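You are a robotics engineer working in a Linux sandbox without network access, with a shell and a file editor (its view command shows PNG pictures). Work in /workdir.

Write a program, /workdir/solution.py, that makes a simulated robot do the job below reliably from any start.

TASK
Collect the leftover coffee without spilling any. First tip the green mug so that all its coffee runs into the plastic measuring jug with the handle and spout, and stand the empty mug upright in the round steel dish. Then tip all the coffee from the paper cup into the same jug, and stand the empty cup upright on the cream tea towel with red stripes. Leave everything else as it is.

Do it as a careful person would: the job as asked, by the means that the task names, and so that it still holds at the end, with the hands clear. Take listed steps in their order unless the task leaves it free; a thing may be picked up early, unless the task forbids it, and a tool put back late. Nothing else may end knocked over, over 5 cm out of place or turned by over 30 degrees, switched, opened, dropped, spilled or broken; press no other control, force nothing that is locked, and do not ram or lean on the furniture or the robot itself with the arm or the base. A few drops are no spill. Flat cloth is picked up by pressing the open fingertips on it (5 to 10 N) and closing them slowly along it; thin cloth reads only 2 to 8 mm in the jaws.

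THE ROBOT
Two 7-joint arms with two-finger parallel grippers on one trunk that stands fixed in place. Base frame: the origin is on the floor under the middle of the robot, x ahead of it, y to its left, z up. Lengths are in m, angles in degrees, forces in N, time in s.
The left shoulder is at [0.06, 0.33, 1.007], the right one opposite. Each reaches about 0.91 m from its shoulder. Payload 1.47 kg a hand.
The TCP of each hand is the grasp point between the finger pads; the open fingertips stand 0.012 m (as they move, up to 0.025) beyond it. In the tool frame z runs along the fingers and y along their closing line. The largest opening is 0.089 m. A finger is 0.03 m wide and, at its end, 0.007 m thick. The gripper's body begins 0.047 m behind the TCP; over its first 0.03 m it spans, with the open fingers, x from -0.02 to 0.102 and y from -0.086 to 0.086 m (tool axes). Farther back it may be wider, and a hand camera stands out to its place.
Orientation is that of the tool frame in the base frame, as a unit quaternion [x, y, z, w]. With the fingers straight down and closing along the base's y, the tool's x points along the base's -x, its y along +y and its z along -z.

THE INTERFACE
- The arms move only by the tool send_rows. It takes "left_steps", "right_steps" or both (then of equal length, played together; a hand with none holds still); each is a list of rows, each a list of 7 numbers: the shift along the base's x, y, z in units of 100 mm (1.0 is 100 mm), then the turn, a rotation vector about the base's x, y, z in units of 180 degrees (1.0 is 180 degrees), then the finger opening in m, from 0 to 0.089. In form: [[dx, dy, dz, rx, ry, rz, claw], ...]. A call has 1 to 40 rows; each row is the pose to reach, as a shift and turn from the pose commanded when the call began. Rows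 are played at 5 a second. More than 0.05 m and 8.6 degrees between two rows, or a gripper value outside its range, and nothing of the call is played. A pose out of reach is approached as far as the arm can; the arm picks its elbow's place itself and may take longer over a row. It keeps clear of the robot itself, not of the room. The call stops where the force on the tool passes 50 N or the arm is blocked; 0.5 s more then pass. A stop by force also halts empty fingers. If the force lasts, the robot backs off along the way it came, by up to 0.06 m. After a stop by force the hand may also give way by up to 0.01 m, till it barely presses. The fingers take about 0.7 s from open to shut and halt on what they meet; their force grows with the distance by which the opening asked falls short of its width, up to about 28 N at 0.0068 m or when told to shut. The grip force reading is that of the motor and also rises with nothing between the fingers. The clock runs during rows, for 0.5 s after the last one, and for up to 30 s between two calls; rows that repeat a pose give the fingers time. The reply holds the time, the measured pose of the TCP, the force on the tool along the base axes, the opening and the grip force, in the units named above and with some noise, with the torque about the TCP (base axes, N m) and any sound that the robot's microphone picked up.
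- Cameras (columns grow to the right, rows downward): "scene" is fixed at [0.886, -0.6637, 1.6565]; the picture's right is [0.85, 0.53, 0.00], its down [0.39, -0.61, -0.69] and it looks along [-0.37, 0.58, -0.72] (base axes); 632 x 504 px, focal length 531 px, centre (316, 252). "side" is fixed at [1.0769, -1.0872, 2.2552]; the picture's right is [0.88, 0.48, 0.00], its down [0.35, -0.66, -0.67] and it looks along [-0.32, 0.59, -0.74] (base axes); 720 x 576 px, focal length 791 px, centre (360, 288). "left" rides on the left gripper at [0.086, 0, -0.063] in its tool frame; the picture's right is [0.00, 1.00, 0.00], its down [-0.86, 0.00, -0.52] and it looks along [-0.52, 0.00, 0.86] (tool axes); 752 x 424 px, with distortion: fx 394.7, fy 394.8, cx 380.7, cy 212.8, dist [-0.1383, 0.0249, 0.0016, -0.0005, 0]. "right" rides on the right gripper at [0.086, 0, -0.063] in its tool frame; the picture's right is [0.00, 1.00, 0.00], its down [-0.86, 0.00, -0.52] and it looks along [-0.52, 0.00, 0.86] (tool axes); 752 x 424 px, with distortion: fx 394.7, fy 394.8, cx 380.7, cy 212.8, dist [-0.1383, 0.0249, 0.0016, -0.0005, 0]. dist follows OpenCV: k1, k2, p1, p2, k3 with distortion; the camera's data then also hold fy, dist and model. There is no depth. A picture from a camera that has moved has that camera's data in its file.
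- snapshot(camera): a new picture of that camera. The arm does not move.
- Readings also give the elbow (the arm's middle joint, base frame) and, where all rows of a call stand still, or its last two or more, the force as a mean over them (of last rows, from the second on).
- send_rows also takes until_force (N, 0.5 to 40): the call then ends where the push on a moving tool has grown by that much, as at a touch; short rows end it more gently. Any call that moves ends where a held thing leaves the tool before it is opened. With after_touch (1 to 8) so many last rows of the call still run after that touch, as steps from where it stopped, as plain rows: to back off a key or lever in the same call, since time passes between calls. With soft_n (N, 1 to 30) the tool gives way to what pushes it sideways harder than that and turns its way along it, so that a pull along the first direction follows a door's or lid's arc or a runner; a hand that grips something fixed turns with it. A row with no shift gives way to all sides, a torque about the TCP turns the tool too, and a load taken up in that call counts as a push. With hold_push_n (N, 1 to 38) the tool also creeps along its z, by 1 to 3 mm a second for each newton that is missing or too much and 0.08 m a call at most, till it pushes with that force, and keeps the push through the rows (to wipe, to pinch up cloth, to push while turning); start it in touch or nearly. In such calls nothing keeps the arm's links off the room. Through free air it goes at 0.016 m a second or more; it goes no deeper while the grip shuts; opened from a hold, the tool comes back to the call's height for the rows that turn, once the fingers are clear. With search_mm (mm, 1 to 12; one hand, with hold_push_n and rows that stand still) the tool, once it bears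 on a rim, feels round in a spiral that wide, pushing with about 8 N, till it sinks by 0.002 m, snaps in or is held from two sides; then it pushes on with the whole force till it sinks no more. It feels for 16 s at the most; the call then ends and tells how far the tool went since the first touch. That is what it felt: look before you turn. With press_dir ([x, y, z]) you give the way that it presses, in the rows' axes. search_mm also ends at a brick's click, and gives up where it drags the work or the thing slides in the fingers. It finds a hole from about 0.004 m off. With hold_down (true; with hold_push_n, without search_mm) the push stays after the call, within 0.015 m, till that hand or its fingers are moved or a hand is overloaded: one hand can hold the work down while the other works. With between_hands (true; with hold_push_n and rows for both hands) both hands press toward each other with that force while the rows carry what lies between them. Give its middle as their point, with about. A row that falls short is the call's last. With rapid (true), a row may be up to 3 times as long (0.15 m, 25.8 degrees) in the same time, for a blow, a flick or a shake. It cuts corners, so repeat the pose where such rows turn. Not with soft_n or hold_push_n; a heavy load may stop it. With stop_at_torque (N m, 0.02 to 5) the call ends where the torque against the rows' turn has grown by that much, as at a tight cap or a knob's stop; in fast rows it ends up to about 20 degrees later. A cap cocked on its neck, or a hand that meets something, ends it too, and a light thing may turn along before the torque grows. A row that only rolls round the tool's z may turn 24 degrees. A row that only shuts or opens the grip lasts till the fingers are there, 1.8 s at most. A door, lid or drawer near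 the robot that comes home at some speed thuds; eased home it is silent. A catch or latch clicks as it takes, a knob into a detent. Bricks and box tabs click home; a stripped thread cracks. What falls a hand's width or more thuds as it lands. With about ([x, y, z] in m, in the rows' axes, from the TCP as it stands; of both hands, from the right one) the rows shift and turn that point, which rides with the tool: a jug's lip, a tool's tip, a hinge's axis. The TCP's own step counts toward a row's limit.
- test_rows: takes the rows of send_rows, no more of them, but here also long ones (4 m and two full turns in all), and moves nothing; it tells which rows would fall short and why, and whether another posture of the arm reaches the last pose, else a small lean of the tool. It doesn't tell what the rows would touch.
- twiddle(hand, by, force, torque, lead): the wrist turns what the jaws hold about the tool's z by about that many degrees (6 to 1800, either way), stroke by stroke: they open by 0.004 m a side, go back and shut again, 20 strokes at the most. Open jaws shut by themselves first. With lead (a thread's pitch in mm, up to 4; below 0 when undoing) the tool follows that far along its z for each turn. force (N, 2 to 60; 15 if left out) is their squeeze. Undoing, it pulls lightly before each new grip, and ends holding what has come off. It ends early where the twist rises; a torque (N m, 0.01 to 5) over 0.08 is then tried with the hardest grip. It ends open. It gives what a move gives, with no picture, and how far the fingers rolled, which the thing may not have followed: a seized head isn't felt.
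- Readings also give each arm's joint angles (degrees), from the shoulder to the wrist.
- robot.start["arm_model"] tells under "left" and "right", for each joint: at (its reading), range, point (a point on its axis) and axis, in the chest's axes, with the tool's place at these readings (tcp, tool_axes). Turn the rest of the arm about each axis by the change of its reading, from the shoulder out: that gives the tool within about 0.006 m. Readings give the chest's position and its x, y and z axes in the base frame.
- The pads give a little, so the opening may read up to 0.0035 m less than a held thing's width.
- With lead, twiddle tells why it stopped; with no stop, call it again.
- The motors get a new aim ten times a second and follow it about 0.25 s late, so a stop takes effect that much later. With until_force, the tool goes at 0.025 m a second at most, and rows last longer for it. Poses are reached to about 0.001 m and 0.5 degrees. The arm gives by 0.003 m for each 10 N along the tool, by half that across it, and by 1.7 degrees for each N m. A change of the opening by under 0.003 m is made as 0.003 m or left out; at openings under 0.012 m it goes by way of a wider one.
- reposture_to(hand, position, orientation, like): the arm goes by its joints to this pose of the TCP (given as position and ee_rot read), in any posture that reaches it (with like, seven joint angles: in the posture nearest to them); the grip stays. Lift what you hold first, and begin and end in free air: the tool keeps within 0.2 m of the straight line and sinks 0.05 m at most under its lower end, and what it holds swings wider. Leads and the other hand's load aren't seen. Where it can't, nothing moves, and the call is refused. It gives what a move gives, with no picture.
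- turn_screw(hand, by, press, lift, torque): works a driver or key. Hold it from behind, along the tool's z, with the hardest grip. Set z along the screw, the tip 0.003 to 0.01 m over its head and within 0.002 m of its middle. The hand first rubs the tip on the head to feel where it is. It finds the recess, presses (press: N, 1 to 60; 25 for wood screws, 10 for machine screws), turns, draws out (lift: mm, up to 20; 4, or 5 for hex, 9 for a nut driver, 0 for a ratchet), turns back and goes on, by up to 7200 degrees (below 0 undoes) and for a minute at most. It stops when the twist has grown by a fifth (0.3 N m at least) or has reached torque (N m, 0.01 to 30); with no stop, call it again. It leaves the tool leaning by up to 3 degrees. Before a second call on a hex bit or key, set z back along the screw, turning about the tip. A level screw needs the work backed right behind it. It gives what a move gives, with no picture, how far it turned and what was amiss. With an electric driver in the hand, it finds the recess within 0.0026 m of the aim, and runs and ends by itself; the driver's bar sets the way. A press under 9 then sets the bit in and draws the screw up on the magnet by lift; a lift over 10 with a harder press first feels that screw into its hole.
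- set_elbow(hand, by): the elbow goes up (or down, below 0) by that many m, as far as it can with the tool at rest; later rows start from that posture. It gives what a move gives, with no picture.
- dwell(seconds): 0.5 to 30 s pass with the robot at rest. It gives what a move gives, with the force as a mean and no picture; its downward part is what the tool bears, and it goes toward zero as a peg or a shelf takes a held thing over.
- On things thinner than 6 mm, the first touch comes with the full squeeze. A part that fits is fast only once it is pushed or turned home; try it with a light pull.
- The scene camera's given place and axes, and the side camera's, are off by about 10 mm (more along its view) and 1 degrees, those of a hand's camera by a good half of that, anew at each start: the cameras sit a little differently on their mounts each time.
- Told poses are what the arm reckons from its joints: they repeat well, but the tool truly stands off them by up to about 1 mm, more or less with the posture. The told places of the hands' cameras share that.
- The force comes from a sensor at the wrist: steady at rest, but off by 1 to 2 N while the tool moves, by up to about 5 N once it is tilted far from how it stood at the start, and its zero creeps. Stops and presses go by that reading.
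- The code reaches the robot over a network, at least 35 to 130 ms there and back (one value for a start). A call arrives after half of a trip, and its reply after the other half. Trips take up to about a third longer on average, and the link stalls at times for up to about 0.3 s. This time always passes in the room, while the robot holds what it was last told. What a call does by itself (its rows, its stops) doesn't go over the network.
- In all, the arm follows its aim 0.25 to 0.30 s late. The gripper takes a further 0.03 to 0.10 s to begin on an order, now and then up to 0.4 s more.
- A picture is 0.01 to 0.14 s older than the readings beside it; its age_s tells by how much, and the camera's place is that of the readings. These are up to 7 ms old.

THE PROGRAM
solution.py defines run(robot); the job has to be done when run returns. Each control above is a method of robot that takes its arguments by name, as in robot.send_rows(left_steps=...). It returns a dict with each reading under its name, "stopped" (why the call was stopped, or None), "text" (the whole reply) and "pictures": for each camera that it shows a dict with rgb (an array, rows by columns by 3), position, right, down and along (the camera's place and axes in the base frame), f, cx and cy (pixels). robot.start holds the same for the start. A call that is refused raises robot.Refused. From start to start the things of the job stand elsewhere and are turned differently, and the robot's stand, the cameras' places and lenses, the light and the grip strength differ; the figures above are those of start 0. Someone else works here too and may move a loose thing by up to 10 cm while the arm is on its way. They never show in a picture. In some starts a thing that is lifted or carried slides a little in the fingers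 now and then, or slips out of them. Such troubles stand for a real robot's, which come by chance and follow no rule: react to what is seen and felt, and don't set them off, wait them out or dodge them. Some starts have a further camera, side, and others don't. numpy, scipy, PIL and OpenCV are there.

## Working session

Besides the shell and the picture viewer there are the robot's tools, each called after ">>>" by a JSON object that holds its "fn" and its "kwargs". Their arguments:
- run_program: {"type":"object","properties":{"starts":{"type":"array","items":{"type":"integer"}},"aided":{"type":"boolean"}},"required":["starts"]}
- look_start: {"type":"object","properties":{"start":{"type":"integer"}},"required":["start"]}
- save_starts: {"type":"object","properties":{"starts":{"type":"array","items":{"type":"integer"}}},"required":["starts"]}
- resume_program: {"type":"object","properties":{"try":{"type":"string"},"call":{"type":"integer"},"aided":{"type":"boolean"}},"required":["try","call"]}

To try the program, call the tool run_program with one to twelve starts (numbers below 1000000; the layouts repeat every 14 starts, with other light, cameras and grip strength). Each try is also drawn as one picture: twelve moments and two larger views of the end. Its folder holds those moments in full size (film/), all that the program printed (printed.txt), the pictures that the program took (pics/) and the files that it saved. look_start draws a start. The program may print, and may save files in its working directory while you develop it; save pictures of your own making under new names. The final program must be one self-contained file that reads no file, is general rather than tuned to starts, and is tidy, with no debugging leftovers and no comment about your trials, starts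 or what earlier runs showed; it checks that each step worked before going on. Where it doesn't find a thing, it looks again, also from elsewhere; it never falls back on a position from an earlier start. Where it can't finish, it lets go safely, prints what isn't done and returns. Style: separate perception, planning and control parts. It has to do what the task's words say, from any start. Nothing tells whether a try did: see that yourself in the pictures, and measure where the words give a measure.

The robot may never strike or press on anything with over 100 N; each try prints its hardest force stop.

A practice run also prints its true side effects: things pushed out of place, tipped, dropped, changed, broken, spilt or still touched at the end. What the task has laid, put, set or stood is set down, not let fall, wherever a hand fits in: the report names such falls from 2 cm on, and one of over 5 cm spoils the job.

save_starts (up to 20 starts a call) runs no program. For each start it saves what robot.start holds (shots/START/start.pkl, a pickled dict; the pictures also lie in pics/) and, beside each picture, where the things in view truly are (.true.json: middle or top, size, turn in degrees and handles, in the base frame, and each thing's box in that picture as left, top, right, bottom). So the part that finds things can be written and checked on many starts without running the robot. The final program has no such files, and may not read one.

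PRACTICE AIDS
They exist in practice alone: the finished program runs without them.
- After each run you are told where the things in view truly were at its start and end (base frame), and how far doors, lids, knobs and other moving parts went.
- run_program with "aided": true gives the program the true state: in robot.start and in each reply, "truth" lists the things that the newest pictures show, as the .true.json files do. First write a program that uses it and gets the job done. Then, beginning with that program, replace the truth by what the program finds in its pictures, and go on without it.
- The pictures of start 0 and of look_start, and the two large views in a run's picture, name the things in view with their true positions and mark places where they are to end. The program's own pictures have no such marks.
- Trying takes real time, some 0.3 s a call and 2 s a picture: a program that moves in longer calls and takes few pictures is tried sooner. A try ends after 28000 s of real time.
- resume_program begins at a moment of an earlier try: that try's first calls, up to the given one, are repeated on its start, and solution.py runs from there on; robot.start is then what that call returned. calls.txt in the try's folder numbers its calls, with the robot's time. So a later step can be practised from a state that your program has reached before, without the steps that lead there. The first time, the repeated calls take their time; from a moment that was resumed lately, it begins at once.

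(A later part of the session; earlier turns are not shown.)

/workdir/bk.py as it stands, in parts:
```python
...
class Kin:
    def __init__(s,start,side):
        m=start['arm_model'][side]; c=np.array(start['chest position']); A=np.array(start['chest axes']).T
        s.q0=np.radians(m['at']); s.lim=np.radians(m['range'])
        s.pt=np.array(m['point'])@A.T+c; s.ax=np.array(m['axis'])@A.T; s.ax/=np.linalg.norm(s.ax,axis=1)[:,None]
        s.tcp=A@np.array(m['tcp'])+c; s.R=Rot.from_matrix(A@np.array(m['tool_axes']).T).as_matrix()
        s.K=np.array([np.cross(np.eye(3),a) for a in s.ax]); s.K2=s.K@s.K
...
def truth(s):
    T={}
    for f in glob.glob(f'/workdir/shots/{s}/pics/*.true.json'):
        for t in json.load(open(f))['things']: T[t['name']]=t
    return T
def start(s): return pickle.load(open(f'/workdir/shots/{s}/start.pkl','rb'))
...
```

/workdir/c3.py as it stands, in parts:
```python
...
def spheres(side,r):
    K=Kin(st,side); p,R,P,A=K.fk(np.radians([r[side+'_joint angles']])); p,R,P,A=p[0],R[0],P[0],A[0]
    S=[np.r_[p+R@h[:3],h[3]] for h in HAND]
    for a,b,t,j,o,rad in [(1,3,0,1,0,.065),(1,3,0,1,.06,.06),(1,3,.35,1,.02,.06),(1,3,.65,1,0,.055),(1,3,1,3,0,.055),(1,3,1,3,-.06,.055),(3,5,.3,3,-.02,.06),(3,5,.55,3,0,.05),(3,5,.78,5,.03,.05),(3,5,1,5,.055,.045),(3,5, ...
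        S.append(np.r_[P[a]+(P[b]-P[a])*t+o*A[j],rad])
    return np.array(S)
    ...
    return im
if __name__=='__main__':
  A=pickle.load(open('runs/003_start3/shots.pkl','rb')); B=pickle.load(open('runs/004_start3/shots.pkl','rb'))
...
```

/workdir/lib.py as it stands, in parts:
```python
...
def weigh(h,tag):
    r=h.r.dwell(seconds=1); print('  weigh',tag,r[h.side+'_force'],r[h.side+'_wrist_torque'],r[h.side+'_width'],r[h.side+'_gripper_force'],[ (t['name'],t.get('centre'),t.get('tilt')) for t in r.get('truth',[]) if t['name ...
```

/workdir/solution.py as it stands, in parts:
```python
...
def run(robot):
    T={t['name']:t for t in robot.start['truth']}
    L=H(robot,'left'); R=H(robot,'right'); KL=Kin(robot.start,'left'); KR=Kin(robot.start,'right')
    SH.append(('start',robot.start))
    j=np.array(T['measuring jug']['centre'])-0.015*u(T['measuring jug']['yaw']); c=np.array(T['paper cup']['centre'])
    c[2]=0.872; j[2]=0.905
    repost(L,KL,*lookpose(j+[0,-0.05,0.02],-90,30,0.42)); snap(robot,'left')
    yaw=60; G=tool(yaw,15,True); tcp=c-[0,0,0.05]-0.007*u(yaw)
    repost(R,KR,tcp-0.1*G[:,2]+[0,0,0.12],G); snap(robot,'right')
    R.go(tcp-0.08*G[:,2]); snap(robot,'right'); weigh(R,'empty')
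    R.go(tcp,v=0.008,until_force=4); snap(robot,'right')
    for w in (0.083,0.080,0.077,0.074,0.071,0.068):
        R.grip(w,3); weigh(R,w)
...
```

View /workdir/v/a.png

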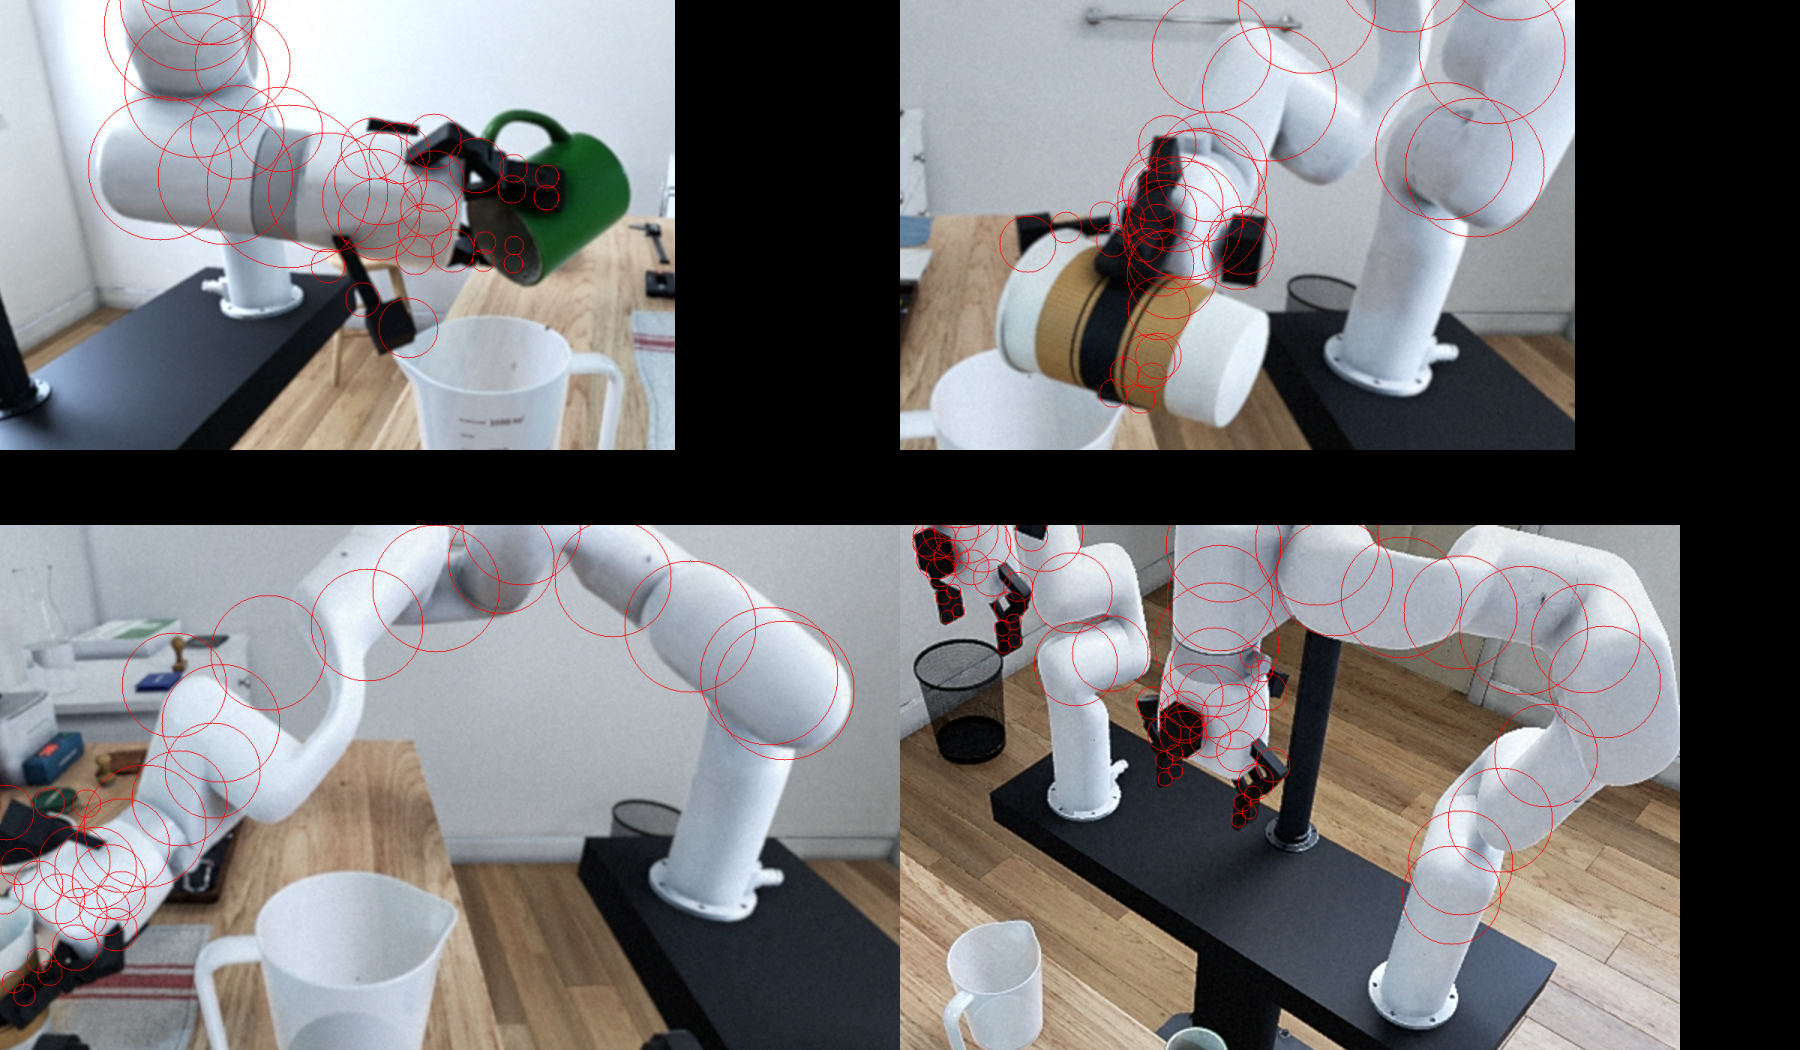

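```bash
cd /workdir; df -h . | tail -1; du -sh runs/*; mkdir -p src; cat > src/0_head.py <<'E'
"""Collect leftover coffee: empty the green mug and then the paper cup into the measuring jug,
and stand the mug in the steel dish and the cup on the striped tea towel.

Parts: shapes and geometry, perception, planning, control, the job.
Lengths are in metres, angles in radians, poses are 4 x 4 matrices in the base frame.
"""
from dataclasses import dataclass, field, replace

import cv2
import numpy as np
from scipy.optimize import least_squares
from scipy.spatial.transform import Rotation


# ======================================================================================
# Shapes and geometry
# ======================================================================================

DEG = np.pi / 180
UP = np.array([0.0, 0.0, 1.0])
SIDES = ("left", "right")


class Trouble(Exception):
    """A step cannot be done."""


@dataclass(frozen=True)
class Shape:
    """An open round vessel. Its frame lies in the middle of its rim, with z along its axis."""
    name: str
    rim: float              # outer radius at the rim
    foot: float             # outer radius at the foot
    height: float
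    floor: float            # height of the inner floor
    handle: tuple = ()      # middle line of the handle: (distance from the axis, depth under the rim)
    spout: float = 0.0      # how far the spout, opposite the handle, stands out

    def radius(self, depth):
        return self.rim + (self.foot - self.rim) * np.clip(depth / self.height, 0, 1)


MUG = Shape("green mug", 0.039, 0.038, 0.095, 0.007,
            handle=((0.048, 0.017), (0.058, 0.017), (0.068, 0.025), (0.072, 0.040), (0.068, 0.057),
                    (0.058, 0.070), (0.048, 0.076)))
CUP = Shape("paper cup", 0.045, 0.030, 0.112, 0.007)
JUG = Shape("measuring jug", 0.060, 0.047, 0.145, 0.003, spout=0.012,
            handle=((0.068, 0.012), (0.078, 0.012), (0.088, 0.015), (0.094, 0.028), (0.095, 0.048),
                    (0.096, 0.068), (0.096, 0.088)))
DISH = Shape("steel dish", 0.075, 0.066, 0.038, 0.014)


@dataclass
class Thing:
    """A vessel that stands upright."""
    shape: Shape
    rim: np.ndarray         # middle of the rim
    yaw: float = 0.0        # direction of the handle


@dataclass
class Load:
    """A vessel in a hand."""
    shape: Shape
    hold: np.ndarray        # pose of the tool in the vessel's frame
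    handle: float           # direction of the handle in the vessel's frame

    def pose(self, tool):
        return tool @ np.linalg.inv(self.hold)

    def points(self):
        """Points that span the vessel, in its own frame."""
        ring = heading(np.arange(12) * 30 * DEG)
        handle = [(out + 0.006) * heading(self.handle) - depth * UP for out, depth in self.shape.handle]
        return np.vstack([self.shape.rim * ring, self.shape.foot * ring - self.shape.height * UP, *handle])


@dataclass
class Towel:
    """The part of the tea towel that lies between its stripes."""
    middle: np.ndarray
    axes: np.ndarray        # rows: unit vectors along and across the stripes
    half: np.ndarray        # half its size along these

    def inset(self, points):
        """How far points lie inside its border."""
        return (self.half - np.abs((points - self.middle) @ self.axes.T)).min(-1)


@dataclass
class World:
    """What is known of the bench."""
    table: float
    things: dict = field(default_factory=dict)
    towel: Towel = None
    clutter: np.ndarray = None      # height to keep above, for each cell of the bench map


BENCH_CORNER = np.array([0.2, -0.9])    # the part of the base's x-y plane that is mapped
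BENCH_SIZE = np.array([1.0, 1.8])
CLUTTER_CELL = 0.01


def heading(angle):
    angle = np.asarray(angle, float)
    return np.stack([np.cos(angle), np.sin(angle), np.zeros_like(angle)], -1)


def bearing(vector):
    return np.arctan2(vector[..., 1], vector[..., 0])


def wrap(angle):
    return (angle + np.pi) % (2 * np.pi) - np.pi


def length(vector):
    return np.linalg.norm(vector, axis=-1)


def turn(rotvec):
    rotvec = np.asarray(rotvec, float)
    return Rotation.from_rotvec(rotvec.reshape(-1, 3)).as_matrix().reshape(rotvec.shape[:-1] + (3, 3))


def turn_between(start, end):
    """Rotation vector, in base axes, from one pose to another."""
    change = end[..., :3, :3] @ np.swapaxes(start[..., :3, :3], -1, -2)
    return Rotation.from_matrix(change.reshape(-1, 3, 3)).as_rotvec().reshape(change.shape[:-1])


def frame(position, rotation=np.eye(3)):
    position = np.asarray(position, float)
    pose = np.zeros(np.broadcast_shapes(position.shape[:-1], rotation.shape[:-2]) + (4, 4))
    pose[..., :3, :3], pose[..., :3, 3], pose[..., 3, 3] = rotation, position, 1
    return pose


def upright(position, yaw):
    return frame(position, turn(np.asarray(yaw, float)[..., None] * UP))


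def place_of(pose):
    return pose[..., :3, 3]


def apply(pose, points):
    """Points (n, 3) given in the frame of each pose, in the base frame."""
    return points @ np.swapaxes(pose[..., :3, :3], -1, -2) + pose[..., None, :3, 3]


def glide(start, end, shares):
    """Poses at the given shares of the straight way from start to end."""
    shift, spin = place_of(end) - place_of(start), turn_between(start, end)
    shares = np.asarray(shares)[:, None]
    return frame(place_of(start)[..., None, :] + shares * shift[..., None, :],
                 turn(shares * spin[..., None, :]) @ start[..., None, :3, :3])


def even(steps):
    return np.arange(1, steps + 1) / steps


def eased(steps):
    return (1 - np.cos(np.pi * even(steps))) / 2


def at_height(points, z):
    return np.asarray(points) * [1, 1, 0] + z * UP


E
cat > src/2_plan.py <<'E'
# ======================================================================================
# Planning
# ======================================================================================

@dataclass(frozen=True)
class Grip:
    """How a vessel is taken from the side, with the hand's camera on top."""
    pitch: float            # of the fingers, under the level
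    depth: float            # of the TCP under the rim
    short: float            # of the TCP before the axis
    standoff: float         # the last, straight part of the approach
    slant: float            # between approach and pouring direction; keeps the lower finger high
    opening: float          # asked of the fingers while they hold it

    def hold(self):
        return frame([-self.short, 0, -self.depth], pitched(self.pitch))


GRIPS = {MUG: Grip(45 * DEG, 0.022, 0.003, 0.07, 50 * DEG, 0.060),
         CUP: Grip(15 * DEG, 0.050, 0.007, 0.08, 70 * DEG, 0.068)}

FREE_HEIGHT = 0.26          # of the TCP over the table, where a hand may change its posture
CARRY_GAP = 0.03            # between a carried vessel and the jug's rim
POUR_GAP = 0.015            # between the jug's rim and whatever is lowest while pouring
LIP_BEFORE = 0.010          # the lip stays this far before the jug's axis, as the stream runs forward
FULL_TILT = 110 * DEG
IMPOSSIBLE = 1000.0

CAMERA_IN_TOOL = frame([0.086, 0, -0.063], np.array([[0, -0.856, -0.517], [1, 0, 0], [0, -0.517, 0.856]]))

# The hand as spheres: x, y, z in the tool frame, and radius.
HAND = np.array(
    [(0, 0, -0.066, 0.020), (0, 0, -0.105, 0.034), (0, 0, -0.135, 0.040), (0, 0, -0.162, 0.052),
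     (0, 0, -0.205, 0.044), (0, 0, -0.250, 0.046), (0.092, 0, -0.074, 0.022), (0.062, 0, -0.105, 0.012),
     (-0.042, 0, -0.092, 0.022), (-0.042, 0, -0.112, 0.022)]
    + [(x, sign * y, z, r) for sign in (1, -1) for x, y, z, r in
       [(0, 0.032, -0.066, 0.020), (0, 0.025, -0.100, 0.030), (0, 0.072, -0.070, 0.016),
        (0, 0.056, -0.042, 0.017), (0.008, 0.049, -0.018, 0.009), (-0.008, 0.049, -0.018, 0.009),
        (0.008, 0.047, 0.005, 0.008), (-0.008, 0.047, 0.005, 0.008)]])

# The arm as spheres: from joint, to joint, share of the way, joint whose axis gives a sideways
# offset, that offset, and radius. The first UPPER_ARM of them lie before the forearm.
LINKS = ((1, 3, 0.0, 1, 0.0, 0.065), (1, 3, 0.0, 1, 0.06, 0.06), (1, 3, 0.35, 1, 0.02, 0.06),
         (1, 3, 0.65, 1, 0.0, 0.055), (1, 3, 1.0, 3, 0.05, 0.06), (1, 3, 1.0, 3, -0.05, 0.06),
         (3, 5, 0.3, 3, 0.0, 0.07), (3, 5, 0.55, 5, -0.01, 0.055), (3, 5, 0.78, 5, -0.06, 0.04),
         (3, 5, 1.0, 5, -0.075, 0.042), (3, 5, 1.0, 5, -0.01, 0.05))
UPPER_ARM = 4

# The robot's stand as spheres in the chest's axes: the two columns and the mast.
STAND = np.array([(0.06, y, z, 0.06) for y in (0.33, -0.33) for z in (-0.22, -0.14, -0.07)]
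                 + [(-0.107, 0, z, 0.045) for z in np.arange(-0.22, 0.7, 0.07)])


def pitched(pitch):
    """Tool axes for fingers that point along x and down by the pitch, with the camera on top."""
    sin, cos = np.sin(pitch), np.cos(pitch)
    return np.array([[sin, 0, cos], [0, -1, 0], [cos, 0, -sin]])


def backed_off(tool, distance):
    return tool @ frame([0, 0, -distance])


def raised_to(tool, z):
    return frame(at_height(place_of(tool), z), tool[..., :3, :3])


def carry_path(start, end, shoulder, shares):
    """Poses of an upright vessel between two poses; it turns the way that does not wind up the wrist."""
    yaws = [bearing(pose[..., :3, 0]) for pose in (start, end)]
    out = [bearing(place_of(pose) - shoulder) for pose in (start, end)]
    spin = wrap(out[1] - out[0]) + wrap(yaws[1] - out[1]) - wrap(yaws[0] - out[0])
    shift = place_of(end) - place_of(start)
    return upright(place_of(start)[..., None, :] + shares[:, None] * shift[..., None, :],
                   yaws[0][..., None] + shares * spin[..., None])


def pour_path(load, jug, direction, slant, tilts):
    """Poses of a vessel that tips toward the direction, with its lip over the jug's middle.

    At each tilt it is as low as it can be with the vessel and the hand above the jug's rim.
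    """
    lip = load.shape.rim * heading(slant)
    tipped = frame(np.zeros(3), turn(np.outer(tilts, heading(slant + np.pi / 2)))) @ frame(-lip)
    lowest = np.minimum(apply(tipped, load.points())[..., 2].min(-1),
                        (apply(tipped @ load.hold, HAND[:, :3])[..., 2] - HAND[:, 3]).min(-1))
    gap = np.interp(tilts, [0, 30 * DEG], [CARRY_GAP, POUR_GAP])
    aim = upright(jug.rim - LIP_BEFORE * heading(direction), direction - slant)
    return aim @ frame(np.outer(gap - lowest, UP)) @ tipped


def distance_to(thing, points):
    """Distance of points from a standing vessel, taken as solid."""
    shape, offset = thing.shape, points - thing.rim
    over = offset[..., 2]
    aside = length(offset[..., :2]) - shape.radius(-over)
    if shape.handle:
        way, reach = heading(thing.yaw)[:2], max(out for out, _ in shape.handle)
        along = np.clip(offset[..., :2] @ way, 0.01 - shape.rim - shape.spout, reach)
        aside = np.minimum(aside, length(offset[..., :2] - along[..., None] * way) - 0.01)
    return np.hypot(np.maximum(aside, 0), np.maximum(over, 0)) + np.minimum(np.maximum(aside, over), 0)


def crowding(margin, least, wanted):
    """Cost of a margin: nothing above the wanted one, prohibitive under the least."""
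    return 4 * (np.maximum(wanted - margin, 0) / (wanted - least)) ** 2 + IMPOSSIBLE * (margin < least)


class Kinematics:
    """One arm's model. Every method works on a batch of postures."""

    def __init__(self, start, side):
        model = start["arm_model"][side]
        chest = frame(start["chest position"], np.array(start["chest axes"]).T)
        self.reference = np.radians(model["at"])
        self.low, self.high = np.radians(model["range"]).T
        self.points = apply(chest, np.array(model["point"]))
        axes = np.array(model["axis"]) @ chest[:3, :3].T
        self.axes = axes / length(axes)[:, None]
        self.tool = chest @ frame(model["tcp"], Rotation.from_matrix(np.array(model["tool_axes"]).T).as_matrix())
        self.shoulder = self.points[0]
        self.stand = np.c_[apply(chest, STAND[:, :3]), STAND[:, 3]]

    def forward(self, joints):
        """The tool's pose, and a point on and the direction of each joint's axis."""
        turns = turn((joints - self.reference)[..., None] * self.axes)
        rotation, shift = np.eye(3), np.zeros((len(joints), 3))
        points, axes = np.zeros((2, len(joints), 7, 3))
        for k in range(7):
            points[:, k], axes[:, k] = rotation @ self.points[k] + shift, rotation @ self.axes[k]
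            rotation = rotation @ turns[:, k]
            shift = points[:, k] - rotation @ self.points[k]
        return frame(shift, rotation) @ self.tool, points, axes

    def approach(self, joints, goal, rounds, relax=False):
        """Reach the goal with the least joint motion, as the arm itself does; relax also lifts the elbow.

        Returns the joints, the remaining error and the distance from a singular posture.
        """
        for k in range(rounds):
            tool, points, axes = self.forward(joints)
            error = np.c_[place_of(goal) - place_of(tool), 0.3 * turn_between(tool, goal)]
            effect = np.concatenate([np.cross(axes, place_of(tool)[:, None] - points), 0.3 * axes], 2)
            square = effect.swapaxes(1, 2) @ effect
            wish = -joints * [0, 0, 0.3, 0, 0.03, 0, 0.03] * (relax and k < rounds - 8)
            rest = error[..., None] - effect.swapaxes(1, 2) @ wish[..., None]
            step = wish + (effect @ np.linalg.solve(square + 1e-5 * np.eye(6), rest))[..., 0]
            step /= np.maximum(1, np.abs(step).max(1, keepdims=True) / 0.35)
            joints = np.clip(joints + step, self.low, self.high)
        return joints, length(error), np.sqrt(np.abs(np.linalg.eigvalsh(square)[:, 0]))

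    def postures(self, goals):
        """Elbow-up postures for the goals, with the wrist bent either way: goal numbers and joints."""
        wrists = [(j5, j6, j7) for j5 in (-1.3, 0, 1.3) for j6 in (-0.7, 1.2) for j7 in (-1.8, 0, 1.8)]
        which = np.repeat(np.arange(len(goals)), len(wrists))
        seeds = np.tile([(0, 0.1, 0, 2.0, *wrist) for wrist in wrists], (len(goals), 1))
        seeds[:, 0] = bearing(place_of(backed_off(goals, 0.25)) - self.shoulder)[which] * self.axes[0, 2]
        joints, error, _ = self.approach(seeds, goals[which], 45, relax=True)
        good = np.flatnonzero((error < 1e-3) & (np.abs(joints[:, 2]) < 1.2))
        good = good[np.unique(np.c_[which[good], np.round(joints[good, 4:] / 0.5)], axis=0, return_index=True)[1]]
        return which[good], joints[good]

    def spheres(self, joints):
        """The arm and the hand as spheres (x, y, z, radius)."""
        tool, points, axes = self.forward(joints)
        links = [points[:, a] + share * (points[:, b] - points[:, a]) + offset * axes[:, axis]
                 for a, b, share, axis, offset, _ in LINKS]
        centres = np.concatenate([np.stack(links, 1), apply(tool, HAND[:, :3])], 1)
        radii = np.r_[[link[-1] for link in LINKS], HAND[:, 3]]
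        return np.dstack([centres, np.broadcast_to(radii, centres.shape[:2])])


@dataclass
class Options:
    """Candidate plans: where each leaves the arm and the vessel, its cost, and its first decision."""
    joints: np.ndarray
    vessel: np.ndarray
    handle: np.ndarray
    cost: np.ndarray
    choice: list

    def take(self, index):
        return Options(self.joints[index], self.vessel[index], self.handle[index], self.cost[index],
                       [self.choice[k] for k in index])

    def best(self, count, step):
        order = np.argsort(self.cost)[:count]
        order = order[self.cost[order] < IMPOSSIBLE]
        if not len(order):
            raise Trouble(f"no clear way to {step}")
        return self.take(order)

    def branch(self, choices):
        """Every plan combined with every choice; also returns the number of the choice in each."""
        parent, which = np.divmod(np.arange(len(self.cost) * len(choices)), len(choices))
        options = self.take(parent)
        options.choice = [choices[k] if made is None else made for made, k in zip(options.choice, which)]
        return options, which


class Planner:
    """Chooses one arm's next move by simulating many ways of doing it and the steps that follow."""

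    def __init__(self, kinematics, joints, world, other_arm):
        self.kinematics, self.joints, self.world = kinematics, joints, world
        self.fixed = np.vstack([kinematics.stand, other_arm[other_arm[:, 3] > 0.015]])

    # ---- costs

    def clearance_cost(self, joints, touched=(), carried=None):
        """Cost of coming near anything but the touched shapes, for postures (plans, steps, 7)."""
        spheres = self.kinematics.spheres(joints.reshape(-1, 7)).reshape(*joints.shape[:2], -1, 4)
        upper, moving = spheres[:, :, :UPPER_ARM], spheres[:, :, UPPER_ARM:]
        cells = ((moving[..., :2] - BENCH_CORNER) / CLUTTER_CELL).astype(int)
        ground = self.world.table
        if self.world.clutter is not None:
            cells = np.clip(cells, 0, np.array(self.world.clutter.shape) - 1)
            ground = ground + self.world.clutter[cells[..., 0], cells[..., 1]]
        cost = crowding((moving[..., 2] - moving[..., 3] - ground).min((1, 2)), 0.003, 0.03)
        big = moving[:, :, moving[0, 0, :, 3] > 0.015]
        gaps = [length(big[..., :3] - ball[:3]) - big[..., 3] - ball[3] for ball in self.fixed]
        cost += crowding(np.min(gaps, (0, 2, 3)), 0.015, 0.06)
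        hand = big[:, :, len(LINKS) - UPPER_ARM:, None]
        own = length(hand[..., :3] - upper[:, :, None, :, :3]) - hand[..., 3] - upper[:, :, None, :, 3]
        cost += crowding(own.min((1, 2, 3)), 0.01, 0.04)
        if carried is not None:
            moving = np.concatenate([moving, np.pad(carried, [(0, 0)] * 3 + [(0, 1)])], 2)
        for shape, thing in self.world.things.items():
            if shape not in touched:
                cost += crowding((distance_to(thing, moving[..., :3]) - moving[..., 3]).min((1, 2)), 0.005, 0.03)
        return cost

    def follow(self, joints, tools, touched=(), carried=None):
        """Let the arm follow tool paths (plans, steps, 4, 4): its last posture and the cost."""
        track, errors, freedom = [joints], [], []
        for step in range(tools.shape[1]):
            joints, error, free = self.kinematics.approach(joints, tools[:, step], 4)
            track.append(joints), errors.append(error), freedom.append(free)
        track = np.stack(track, 1)
        to_stop = np.minimum(track - self.kinematics.low, self.kinematics.high - track)[:, 1:].min((1, 2))
        cost = (IMPOSSIBLE * (np.max(errors, 0) > 0.002) + crowding(to_stop, 3 * DEG, 20 * DEG)
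                + crowding(np.min(freedom, 0), 0.012, 0.06) + 0.1 * length(np.diff(track, axis=1)).sum(1))
        return joints, cost + self.clearance_cost(track[:, 1:], touched, carried)

    def follow_loaded(self, options, load, vessels, touched=()):
        """The same for paths of a held vessel."""
        turned = vessels @ upright(np.zeros(3), options.handle - load.handle)[:, None]
        return self.follow(options.joints, vessels @ load.hold, (load.shape, *touched), apply(turned, load.points()))

    def swing_cost(self, joints):
        """Cost of going straight by the joints from the present posture to the given ones."""
        track = self.joints + even(10)[:, None] * (joints - self.joints)[:, None]
        return self.clearance_cost(track) + 0.03 * length(joints - self.joints)

    # ---- stages; each adds one step of the job to the candidate plans

    def grasps(self, thing):
        grip, shape = GRIPS[thing.shape], thing.shape
        # The handle has to point toward the hand or away from it, clear of the fingers.
        aside = np.array([a + b for a in (0, 180) for b in range(-48, 49, 12)] if shape.handle
                         else range(0, 360, 10)) * DEG
        vessels = upright(thing.rim, thing.yaw - aside)
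        ready = backed_off(vessels @ grip.hold(), grip.standoff)
        hover = raised_to(ready, self.world.table + FREE_HEIGHT)
        which, joints = self.kinematics.postures(hover)
        if not len(which):
            raise Trouble(f"the {shape.name} is out of reach")
        vessels, ready, hover, aside = vessels[which], ready[which], hover[which], aside[which]
        options = Options(joints, raised_to(vessels, self.carry_height(shape)), aside, self.swing_cost(joints),
                          [(bearing(vessel[:3, 0]), posture) for vessel, posture in zip(vessels, joints)])
        down = np.concatenate([glide(hover, ready, even(4)), glide(ready, vessels @ grip.hold(), even(3))], 1)
        options.joints, cost = self.follow(joints, down, (shape,))
        options.cost += cost + bool(shape.handle) * np.sin(aside) ** 4
        options.joints, cost = self.follow(options.joints, glide(vessels, options.vessel, even(4)) @ grip.hold(),
                                           (shape,))
        options.cost += cost
        return options.best(12, f"take the {shape.name}")

    def pours(self, options, load):
        slant = GRIPS[load.shape].slant
        choices = [(direction, side * slant) for direction in np.arange(0, 360, 15) * DEG for side in (1, -1)]
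        tilts = np.linspace(0, FULL_TILT, 12)
        paths = np.array([pour_path(load, self.world.things[JUG], *choice, tilts) for choice in choices])
        options, which = options.branch(choices)
        paths, slants = paths[which], np.array(choices)[which, 1]
        carry = carry_path(options.vessel, paths[:, 0], self.kinematics.shoulder, even(12))
        options.joints, cost = self.follow_loaded(options, load, carry)
        options.cost += cost + self.follow_loaded(options, load, paths, (JUG,))[1]
        if load.shape.handle:       # a handle near the lip would catch drips
            options.cost += 6 * np.maximum(np.cos(options.handle - slants), 0) ** 2
        options.vessel = paths[:, 0]
        return options.best(10, f"pour from the {load.shape.name}")

    def set_downs(self, options, load, spots, support):
        choices = [(yaw, spot) for yaw in np.arange(0, 360, 15) * DEG for spot, _ in spots]
        options, which = options.branch(choices)
        down = np.array([upright(spot + load.shape.height * UP, yaw) for yaw, spot in choices])[which]
        over = raised_to(down, self.carry_height(load.shape))
        carry = carry_path(options.vessel, over, self.kinematics.shoulder, even(12))
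        options.joints, cost = self.follow_loaded(options, load, np.concatenate([carry, glide(over, down, even(4))], 1),
                                                  support)
        away = backed_off(down @ load.hold, GRIPS[load.shape].standoff)
        leave = np.concatenate([glide(down @ load.hold, away, even(2)),
                                glide(away, raised_to(away, self.world.table + FREE_HEIGHT), even(3))], 1)
        options.cost += cost + self.follow(options.joints, leave, (load.shape,))[1]
        options.cost += np.array([cost for _, cost in spots])[which % len(spots)]
        return options.best(1, f"set the {load.shape.name} down")

    def carry_height(self, shape):
        return self.world.table + JUG.height + CARRY_GAP + shape.height

    def destination(self, shape):
        """Spots where the vessel's foot is to stand, each with a cost, and the shapes it may touch there."""
        if shape is MUG:
            return [(at_height(self.world.things[DISH].rim, self.world.table + DISH.floor), 0.0)], (DISH,)
        towel = self.world.towel
        offsets = [np.array([a, b]) @ towel.axes for a in (-0.08, 0, 0.08) for b in (-0.13, -0.065, 0, 0.065, 0.13)]
        return [(towel.middle + offset, 8 * length(offset)) for offset in offsets], ()

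    def holding(self, load, tool):
        """The present state as the only candidate, with the vessel raised to be carried."""
        pose = load.pose(tool)
        vessel = upright(at_height(place_of(pose), self.carry_height(load.shape)), bearing(pose[:3, 0]))
        joints = self.follow(self.joints[None], glide(tool, vessel @ load.hold, even(4))[None])[0]
        return Options(joints, vessel[None], np.array([load.handle]), np.zeros(1), [None])

    # ---- decisions

    def choose_grasp(self, thing, full):
        """The direction to approach from, and the posture to begin in."""
        load = Load(thing.shape, GRIPS[thing.shape].hold(), 0.0)
        options = self.grasps(thing)
        if full:
            options = self.pours(options, load)
        return self.set_downs(options.best(4, "go on"), load, *self.destination(thing.shape)).choice[0]

    def choose_pour(self, load, tool):
        """The direction to pour in, and where the lip lies on the vessel."""
        options = self.pours(self.holding(load, tool), load)
        return self.set_downs(options.best(3, "go on"), load, *self.destination(load.shape)).choice[0]

    def choose_set_down(self, load, tool, spots, support):
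        """The direction in which the hand points, and the spot."""
        return self.set_downs(self.holding(load, tool), load, spots, support).choice[0]

    def choose_views(self, target, yaw, pitch, distance):
        """Tool poses and postures, best first, that show the target from about the given direction."""
        wishes = np.array([(a * DEG, b * DEG, c) for a in (-40, -20, 0, 20, 40) for b in (0, 15) for c in (0, 0.07)])
        cameras = np.array([upright(target, yaw + a) @ frame(np.zeros(3), pitched(pitch + b) @ turn(UP * np.pi / 2))
                            @ frame([0, 0, -distance - c]) for a, b, c in wishes])
        tools = cameras @ np.linalg.inv(CAMERA_IN_TOOL)
        which, joints = self.kinematics.postures(tools)
        if not len(which):
            return []
        tools = tools[which]
        cost = (self.swing_cost(joints) + self.follow(joints, tools[:, None])[1] + np.abs(wishes[which]) @ [3, 3, 8]
                + IMPOSSIBLE * (tools[:, 2, 3] < self.world.table + FREE_HEIGHT))
        return [(tools[k], joints[k]) for k in np.argsort(cost) if cost[k] < IMPOSSIBLE]


E
cat > t_plan.py <<'E'
import sys,time,pickle
exec(open('src/0_head.py').read()+open('src/2_plan.py').read())
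from bk import truth,start
np.set_printoptions(precision=2,suppress=True,linewidth=170)
def world_of(T):
    w=World(0.76)
    for sh,n,off in((MUG,'mug',0.019),(JUG,'measuring jug',0.015),(CUP,'paper cup',0)):
        y=T[n]['yaw']*DEG; w.things[sh]=Thing(sh,at_height(np.array(T[n]['centre'])-off*heading(y),0.76+sh.height),y)
    w.things[DISH]=Thing(DISH,at_height(T['parts dish']['top'],0.76+DISH.height))
    m=np.array(T['striped linen tea towel']['centre']); w.towel=Towel(m,np.eye(3)[:2],np.array([.21,.22]))
    X,Y=np.meshgrid(np.arange(100)*.01+.2,np.arange(180)*.01-.9,indexing='ij')
    w.clutter=np.where((X>m[0]-0.21)&((np.abs(Y-m[1])>0.3)|(X>m[0]+0.21)),0.06+np.maximum(0,X-m[0]+0.05)*2,0)
    return w
def sim(s,w,verbose=True):
    st=start(s); K={k:Kinematics(st,k) for k in SIDES}; q={k:np.radians(st[k+'_joint angles']) for k in SIDES}
    def P(k):
        o=SIDES[k=='left']; return Planner(K[k],q[k],w,K[o].spheres(q[o][None])[0])
    def view(k,*a):
        v=P(k).choose_views(*a); q[k]=v[0][1]
        if verbose>1: print('  view',k,len(v),place_of(v[0][0]),np.degrees(q[k]).round())
    for k,sg in (('left',1),('right',-1)): view(k,np.array([0.5,sg*0.3,0.76]),0,75*DEG,0.5)
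    out=[]
    for sh,k,o,sg in((MUG,'left','right',1),(CUP,'right','left',-1)):
        view(o,w.things[JUG].rim,sg*90*DEG,35*DEG,0.45)
        t=time.time(); p=P(k); load=Load(sh,GRIPS[sh].hold(),0.)
        g=p.grasps(w.things[sh]); n1=len(g.cost); g.choice=[(c,i) for i,c in enumerate(g.choice)]
        yaw,qq=p.choose_grasp(w.things[sh],True); t=time.time()-t
        i=[i for (c,i) in g.choice if abs(c[0]-yaw)<1e-6 and np.allclose(c[1],qq)][0]
        load.handle=g.handle[i]; q[k]=g.joints[i]; tool=g.vessel[i]@load.hold
        p=P(k); d,sl=p.choose_pour(load,tool); o2=p.pours(p.holding(load,tool),load); j=o2.choice.index((d,sl))
        q[k]=o2.joints[j]; tool=o2.vessel[j]@load.hold; p=P(k); o3=p.set_downs(p.holding(load,tool),load,*p.destination(sh))
        if verbose: print(s,sh.name,'t%.0f'%t,'n',n1,'yaw %.0f handle %.0f c %.1f'%(yaw/DEG,wrap(load.handle)/DEG,g.cost[i]),np.degrees(qq).round(),'| pour %.0f %.0f c %.1f'%(wrap(d)/DEG,sl/DEG,o2.cost[j]),np.degrees(q[k]).round(),'| set %.0f'%(wrap(o3.choice[0][0])/DEG),o3.choice[0][1],'c %.1f'%o3.cost[0],np.degrees(o3.joints[0]).round(),flush=True)
        out.append((g.cost[i],o2.cost[j],o3.cost[0]))
        w.things[sh]=Thing(sh,o3.choice[0][1]+sh.height*UP,o3.choice[0][0]+load.handle)
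        a=raised_to(backed_off(upright(w.things[sh].rim,o3.choice[0][0])@load.hold,0.07),1.02); q[k]=K[k].approach(o3.joints,a[None],20)[0][0]
    return out
if __name__=='__main__':
    for s in map(int,sys.argv[1:]):
        try: sim(s,world_of(truth(s)),2 if s==0 else 1)
        except Trouble as e: print(s,'TROUBLE',e)
E
(python3 t_plan.py 0 1 2 3 4 5 6 > /tmp/a.txt 2>&1 &  python3 t_plan.py 7 8 9 10 11 12 13 > /tmp/b.txt 2>&1; wait); cat /tmp/a.txt /tmp/b.txt
```

```text
/dev/vda        252G  1.7G   80G   3% /
36M	runs/002_start3
54M	runs/003_start3
54M	runs/004_start3
  view left 61 [0.36 0.3  1.14] [  5. -73.   3. 157.  -3.  50.   8.]
  view right 62 [ 0.36 -0.3   1.14] [  5. -73.   3. 157.  -3.  50.   8.]
  view right 30 [ 0.54 -0.29  1.07] [ -27.   19.    2.  106.   71.  108. -128.]
0 green mug t2 n 12 yaw 27 handle 144 c 0.4 [ 24. -19.   4. 139. -54.  44.  90.] | pour 45 50 c 0.4 [ 28.  -2.  14. 126. -57.  30.  82.] | set 75 [0.55 0.42 0.77] c 0.2 [  8.  14.  -3. 128. -64.  50. 129.]
  view left 32 [0.54 0.34 1.07] [ -33.   23.    3.  100.   68.  112. -128.]
0 paper cup t6 n 12 yaw 74 handle 0 c 0.4 [ -50.   23.    3.  101.   59.  105. -132.] | pour 30 -70 c 0.4 [ -16.   16.   30.  118.   75.   72. -129.] | set 60 [0.81 0.04 0.76] c 1.3 [   5.   71.   27.   58.   88.   30. -130.]
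1 green mug t2 n 12 yaw -141 handle 156 c 0.3 [  -4.   29.    4.   74.   27.  112. -138.] | pour -135 -50 c 0.5 [ 21.  23.   9.  93.  47.  46. -84.] | set -75 [0.47 0.49 0.77] c 0.3 [ -19.   20.  -22.  119.   49.   75. -144.]
1 TROUBLE no clear way to set the paper cup down
2 green mug t2 n 12 yaw -112 handle 36 c 0.3 [  -6.   -1.   -0.  116.   38.   91. -127.] | pour -135 -50 c 0.5 [  9.   3.  16. 119.  55.  48. -95.] | set -75 [0.49 0.4  0.77] c 0.2 [ -17.   13.  -13.  128.   52.   65. -139.]
2 paper cup t5 n 12 yaw 102 handle -40 c 0.5 [ -48.   29.    5.   90.   41.  124. -142.] | pour 45 -70 c 0.3 [ -20.   15.   25.  118.   61.   91. -133.] | set 75 [0.79 0.05 0.76] c 0.6 [   7.   76.   23.   48.   71.   47. -117.]
3 green mug t2 n 12 yaw -98 handle -180 c 0.2 [ -11.  -13.   -3.  129.   41.   86. -123.] | pour -135 -50 c 0.5 [  8.   7.  20. 114.  52.  46. -91.] | set -60 [0.45 0.54 0.77] c 0.3 [ -29.   18.  -20.  123.   52.   70. -141.]
3 paper cup t4 n 12 yaw 63 handle -130 c 0.4 [ -55.   25.    3.   99.   62.  101. -129.] | pour 45 -70 c 0.3 [ -25.   18.   27.  114.   57.   93. -133.] | set 60 [ 0.84 -0.01  0.76] c 1.0 [   3.   74.   26.   51.   79.   35. -122.]
4 green mug t2 n 12 yaw -136 handle 156 c 0.3 [  -4.   20.    3.   87.   29.  106. -137.] | pour -135 -50 c 0.5 [ 13.   3.  14. 118.  55.  47. -94.] | set -75 [0.47 0.45 0.77] c 0.3 [ -17.   16.  -19.  125.   50.   71. -142.]
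4 paper cup t5 n 12 yaw 79 handle 100 c 0.4 [ -49.   25.    3.   98.   56.  108. -132.] | pour 45 -70 c 0.3 [ -22.   14.   25.  119.   60.   92. -134.] | set 60 [0.84 0.04 0.76] c 1.5 [  10.   79.   24.   41.   78.   33. -117.]
5 green mug t2 n 12 yaw -62 handle -132 c 0.6 [  3. -30.  -6. 148.  49.  52. -92.] | pour -15 50 c 0.4 [ 21. -26.   9. 148.  61.  32. -81.] | set -60 [0.49 0.46 0.77] c 0.3 [  -2.   16.  -35.  128.   62.   66. -138.]
5 paper cup t5 n 12 yaw 70 handle 30 c 0.4 [ -53.   21.    3.  104.   59.  104. -132.] | pour 45 -70 c 0.4 [ -16.   16.   34.  118.   66.   81. -130.] | set 60 [ 0.84 -0.01  0.76] c 1.0 [   3.   74.   26.   51.   79.   35. -122.]
6 green mug t2 n 12 yaw -71 handle -168 c 0.2 [ -15.   -5.   -1.  123.   49.   68. -108.] | pour -135 -50 c 0.4 [ 13.  18.  21. 102.  46.  41. -83.] | set -45 [0.53 0.54 0.77] c 0.3 [ -28.   19.  -13.  121.   63.   58. -130.]
6 paper cup t6 n 12 yaw 68 handle -160 c 0.4 [ -55.   16.    2.  110.   58.  104. -134.] | pour 30 -70 c 0.3 [ -31.   10.   24.  123.   64.   89. -134.] | set 75 [ 0.76 -0.01  0.76] c 3.4 [  -5.   65.   26.   69.   74.   48. -128.]
7 green mug t2 n 12 yaw -105 handle -156 c 0.3 [   6.  -15.   -3.  132.   44.   79. -117.] | pour -150 -50 c 0.5 [ 23.  13.  14. 106.  50.  50. -93.] | set -60 [0.43 0.53 0.77] c 0.3 [ -18.   15.  -32.  128.   53.   71. -143.]
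7 paper cup t6 n 12 yaw 88 handle 60 c 0.4 [ -53.   39.    5.   76.   49.  121. -131.] | pour 75 -70 c 0.3 [ -23.   30.   24.   95.   32.  119. -141.] | set 90 [0.71 0.05 0.76] c 1.1 [   1.   68.   24.   63.   66.   59. -123.]
8 green mug t2 n 12 yaw 52 handle -180 c 0.2 [ 41.  -7.   1. 125. -47.  74. 113.] | pour 45 50 c 0.4 [ 50.  -3.   9. 125. -56.  43.  92.] | set 90 [0.51 0.47 0.77] c 0.2 [ 19.  15. -19. 128. -54.  53. 130.]
8 paper cup t6 n 12 yaw 102 handle -130 c 0.5 [ -45.   26.    4.   95.   42.  122. -141.] | pour 60 -70 c 0.3 [ -17.   23.   24.  106.   49.  102. -134.] | set 60 [ 0.84 -0.01  0.76] c 1.0 [   4.   74.   22.   51.   83.   37. -122.]
9 green mug t2 n 12 yaw 23 handle -36 c 0.4 [ 59. -38.   7. 151. -44.  71. 104.] | pour 30 50 c 0.5 [ 58.   4.   9. 118. -57.  39.  88.] | set 105 [0.41 0.44 0.77] c 0.3 [ 26.   6. -21. 138. -46.  64. 141.]
9 paper cup t5 n 12 yaw 74 handle 90 c 0.4 [ -59.   35.    5.   83.   53.  114. -130.] | pour 75 -70 c 0.3 [ -27.   26.   28.  102.   31.  117. -142.] | set 90 [0.71 0.05 0.76] c 1.2 [   0.   69.   27.   63.   63.   58. -122.]
10 green mug t2 n 12 yaw 47 handle -180 c 0.2 [ 42.  -5.   1. 122. -48.  71. 110.] | pour 45 50 c 0.4 [ 48.  13.   9. 107. -56.  44.  88.] | set 105 [0.51 0.51 0.77] c 0.3 [ 17.  20. -22. 120. -44.  59. 130.]
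10 paper cup t4 n 12 yaw 93 handle -40 c 0.5 [ -48.   19.    3.  105.   45.  117. -141.] | pour 0 -70 c 0.4 [ -23.  -15.   28.  149.  101.   68. -133.] | set 75 [ 0.76 -0.01  0.76] c 4.4 [  -5.   65.   27.   69.   74.   48. -128.]
11 green mug t2 n 12 yaw -82 handle 36 c 0.4 [ 70. -66. -65. 141. -18.  59. -59.] | pour -150 -50 c 0.4 [127. -45. -78. 132. -13.  31. -49.] | set -75 [0.42 0.46 0.77] c 0.3 [ 57. -79. -93. 133. -39.  66. -80.]
11 paper cup t7 n 12 yaw 79 handle -30 c 0.4 [ -64.   32.    5.   86.   46.  121. -136.] | pour 90 -70 c 0.3 [ -23.   26.   36.  104.   27.  118. -143.] | set 75 [0.74 0.05 0.76] c 0.5 [  -1.   65.   31.   71.   76.   41. -130.]
12 green mug t2 n 11 yaw -120 handle -36 c 0.3 [  -3.   18.    3.   91.   37.   95. -125.] | pour 0 50 c 0.8 [ 11. -17.  36. 142.  59.  12. -55.] | set -45 [0.47 0.48 0.77] c 0.4 [  -7.    7.  -30.  139.   67.   54. -134.]
12 paper cup t5 n 12 yaw 87 handle 170 c 0.9 [ -62.   20.    3.  103.   39.  122. -145.] | pour 45 -70 c 0.4 [ -26.   16.   34.  118.   60.   88. -132.] | set 90 [0.71 0.1  0.76] c 1.4 [   5.   73.   30.   56.   61.   54. -119.]
13 green mug t2 n 12 yaw 42 handle -48 c 0.6 [ 35. -37.   7. 151. -45.  67. 101.] | pour 30 50 c 0.5 [ 42.   2.  17. 122. -58.  32.  82.] | set 105 [0.51 0.56 0.77] c 0.3 [  4.  21. -15. 118. -49.  57. 128.]
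13 paper cup t6 n 12 yaw 74 handle -40 c 0.4 [ -65.   22.    3.  101.   48.  116. -139.] | pour 60 -70 c 0.3 [ -30.   25.   31.  106.   42.  106. -135.] | set 75 [ 0.76 -0.01  0.76] c 1.9 [  -6.   66.   29.   70.   72.   47. -127.]
```

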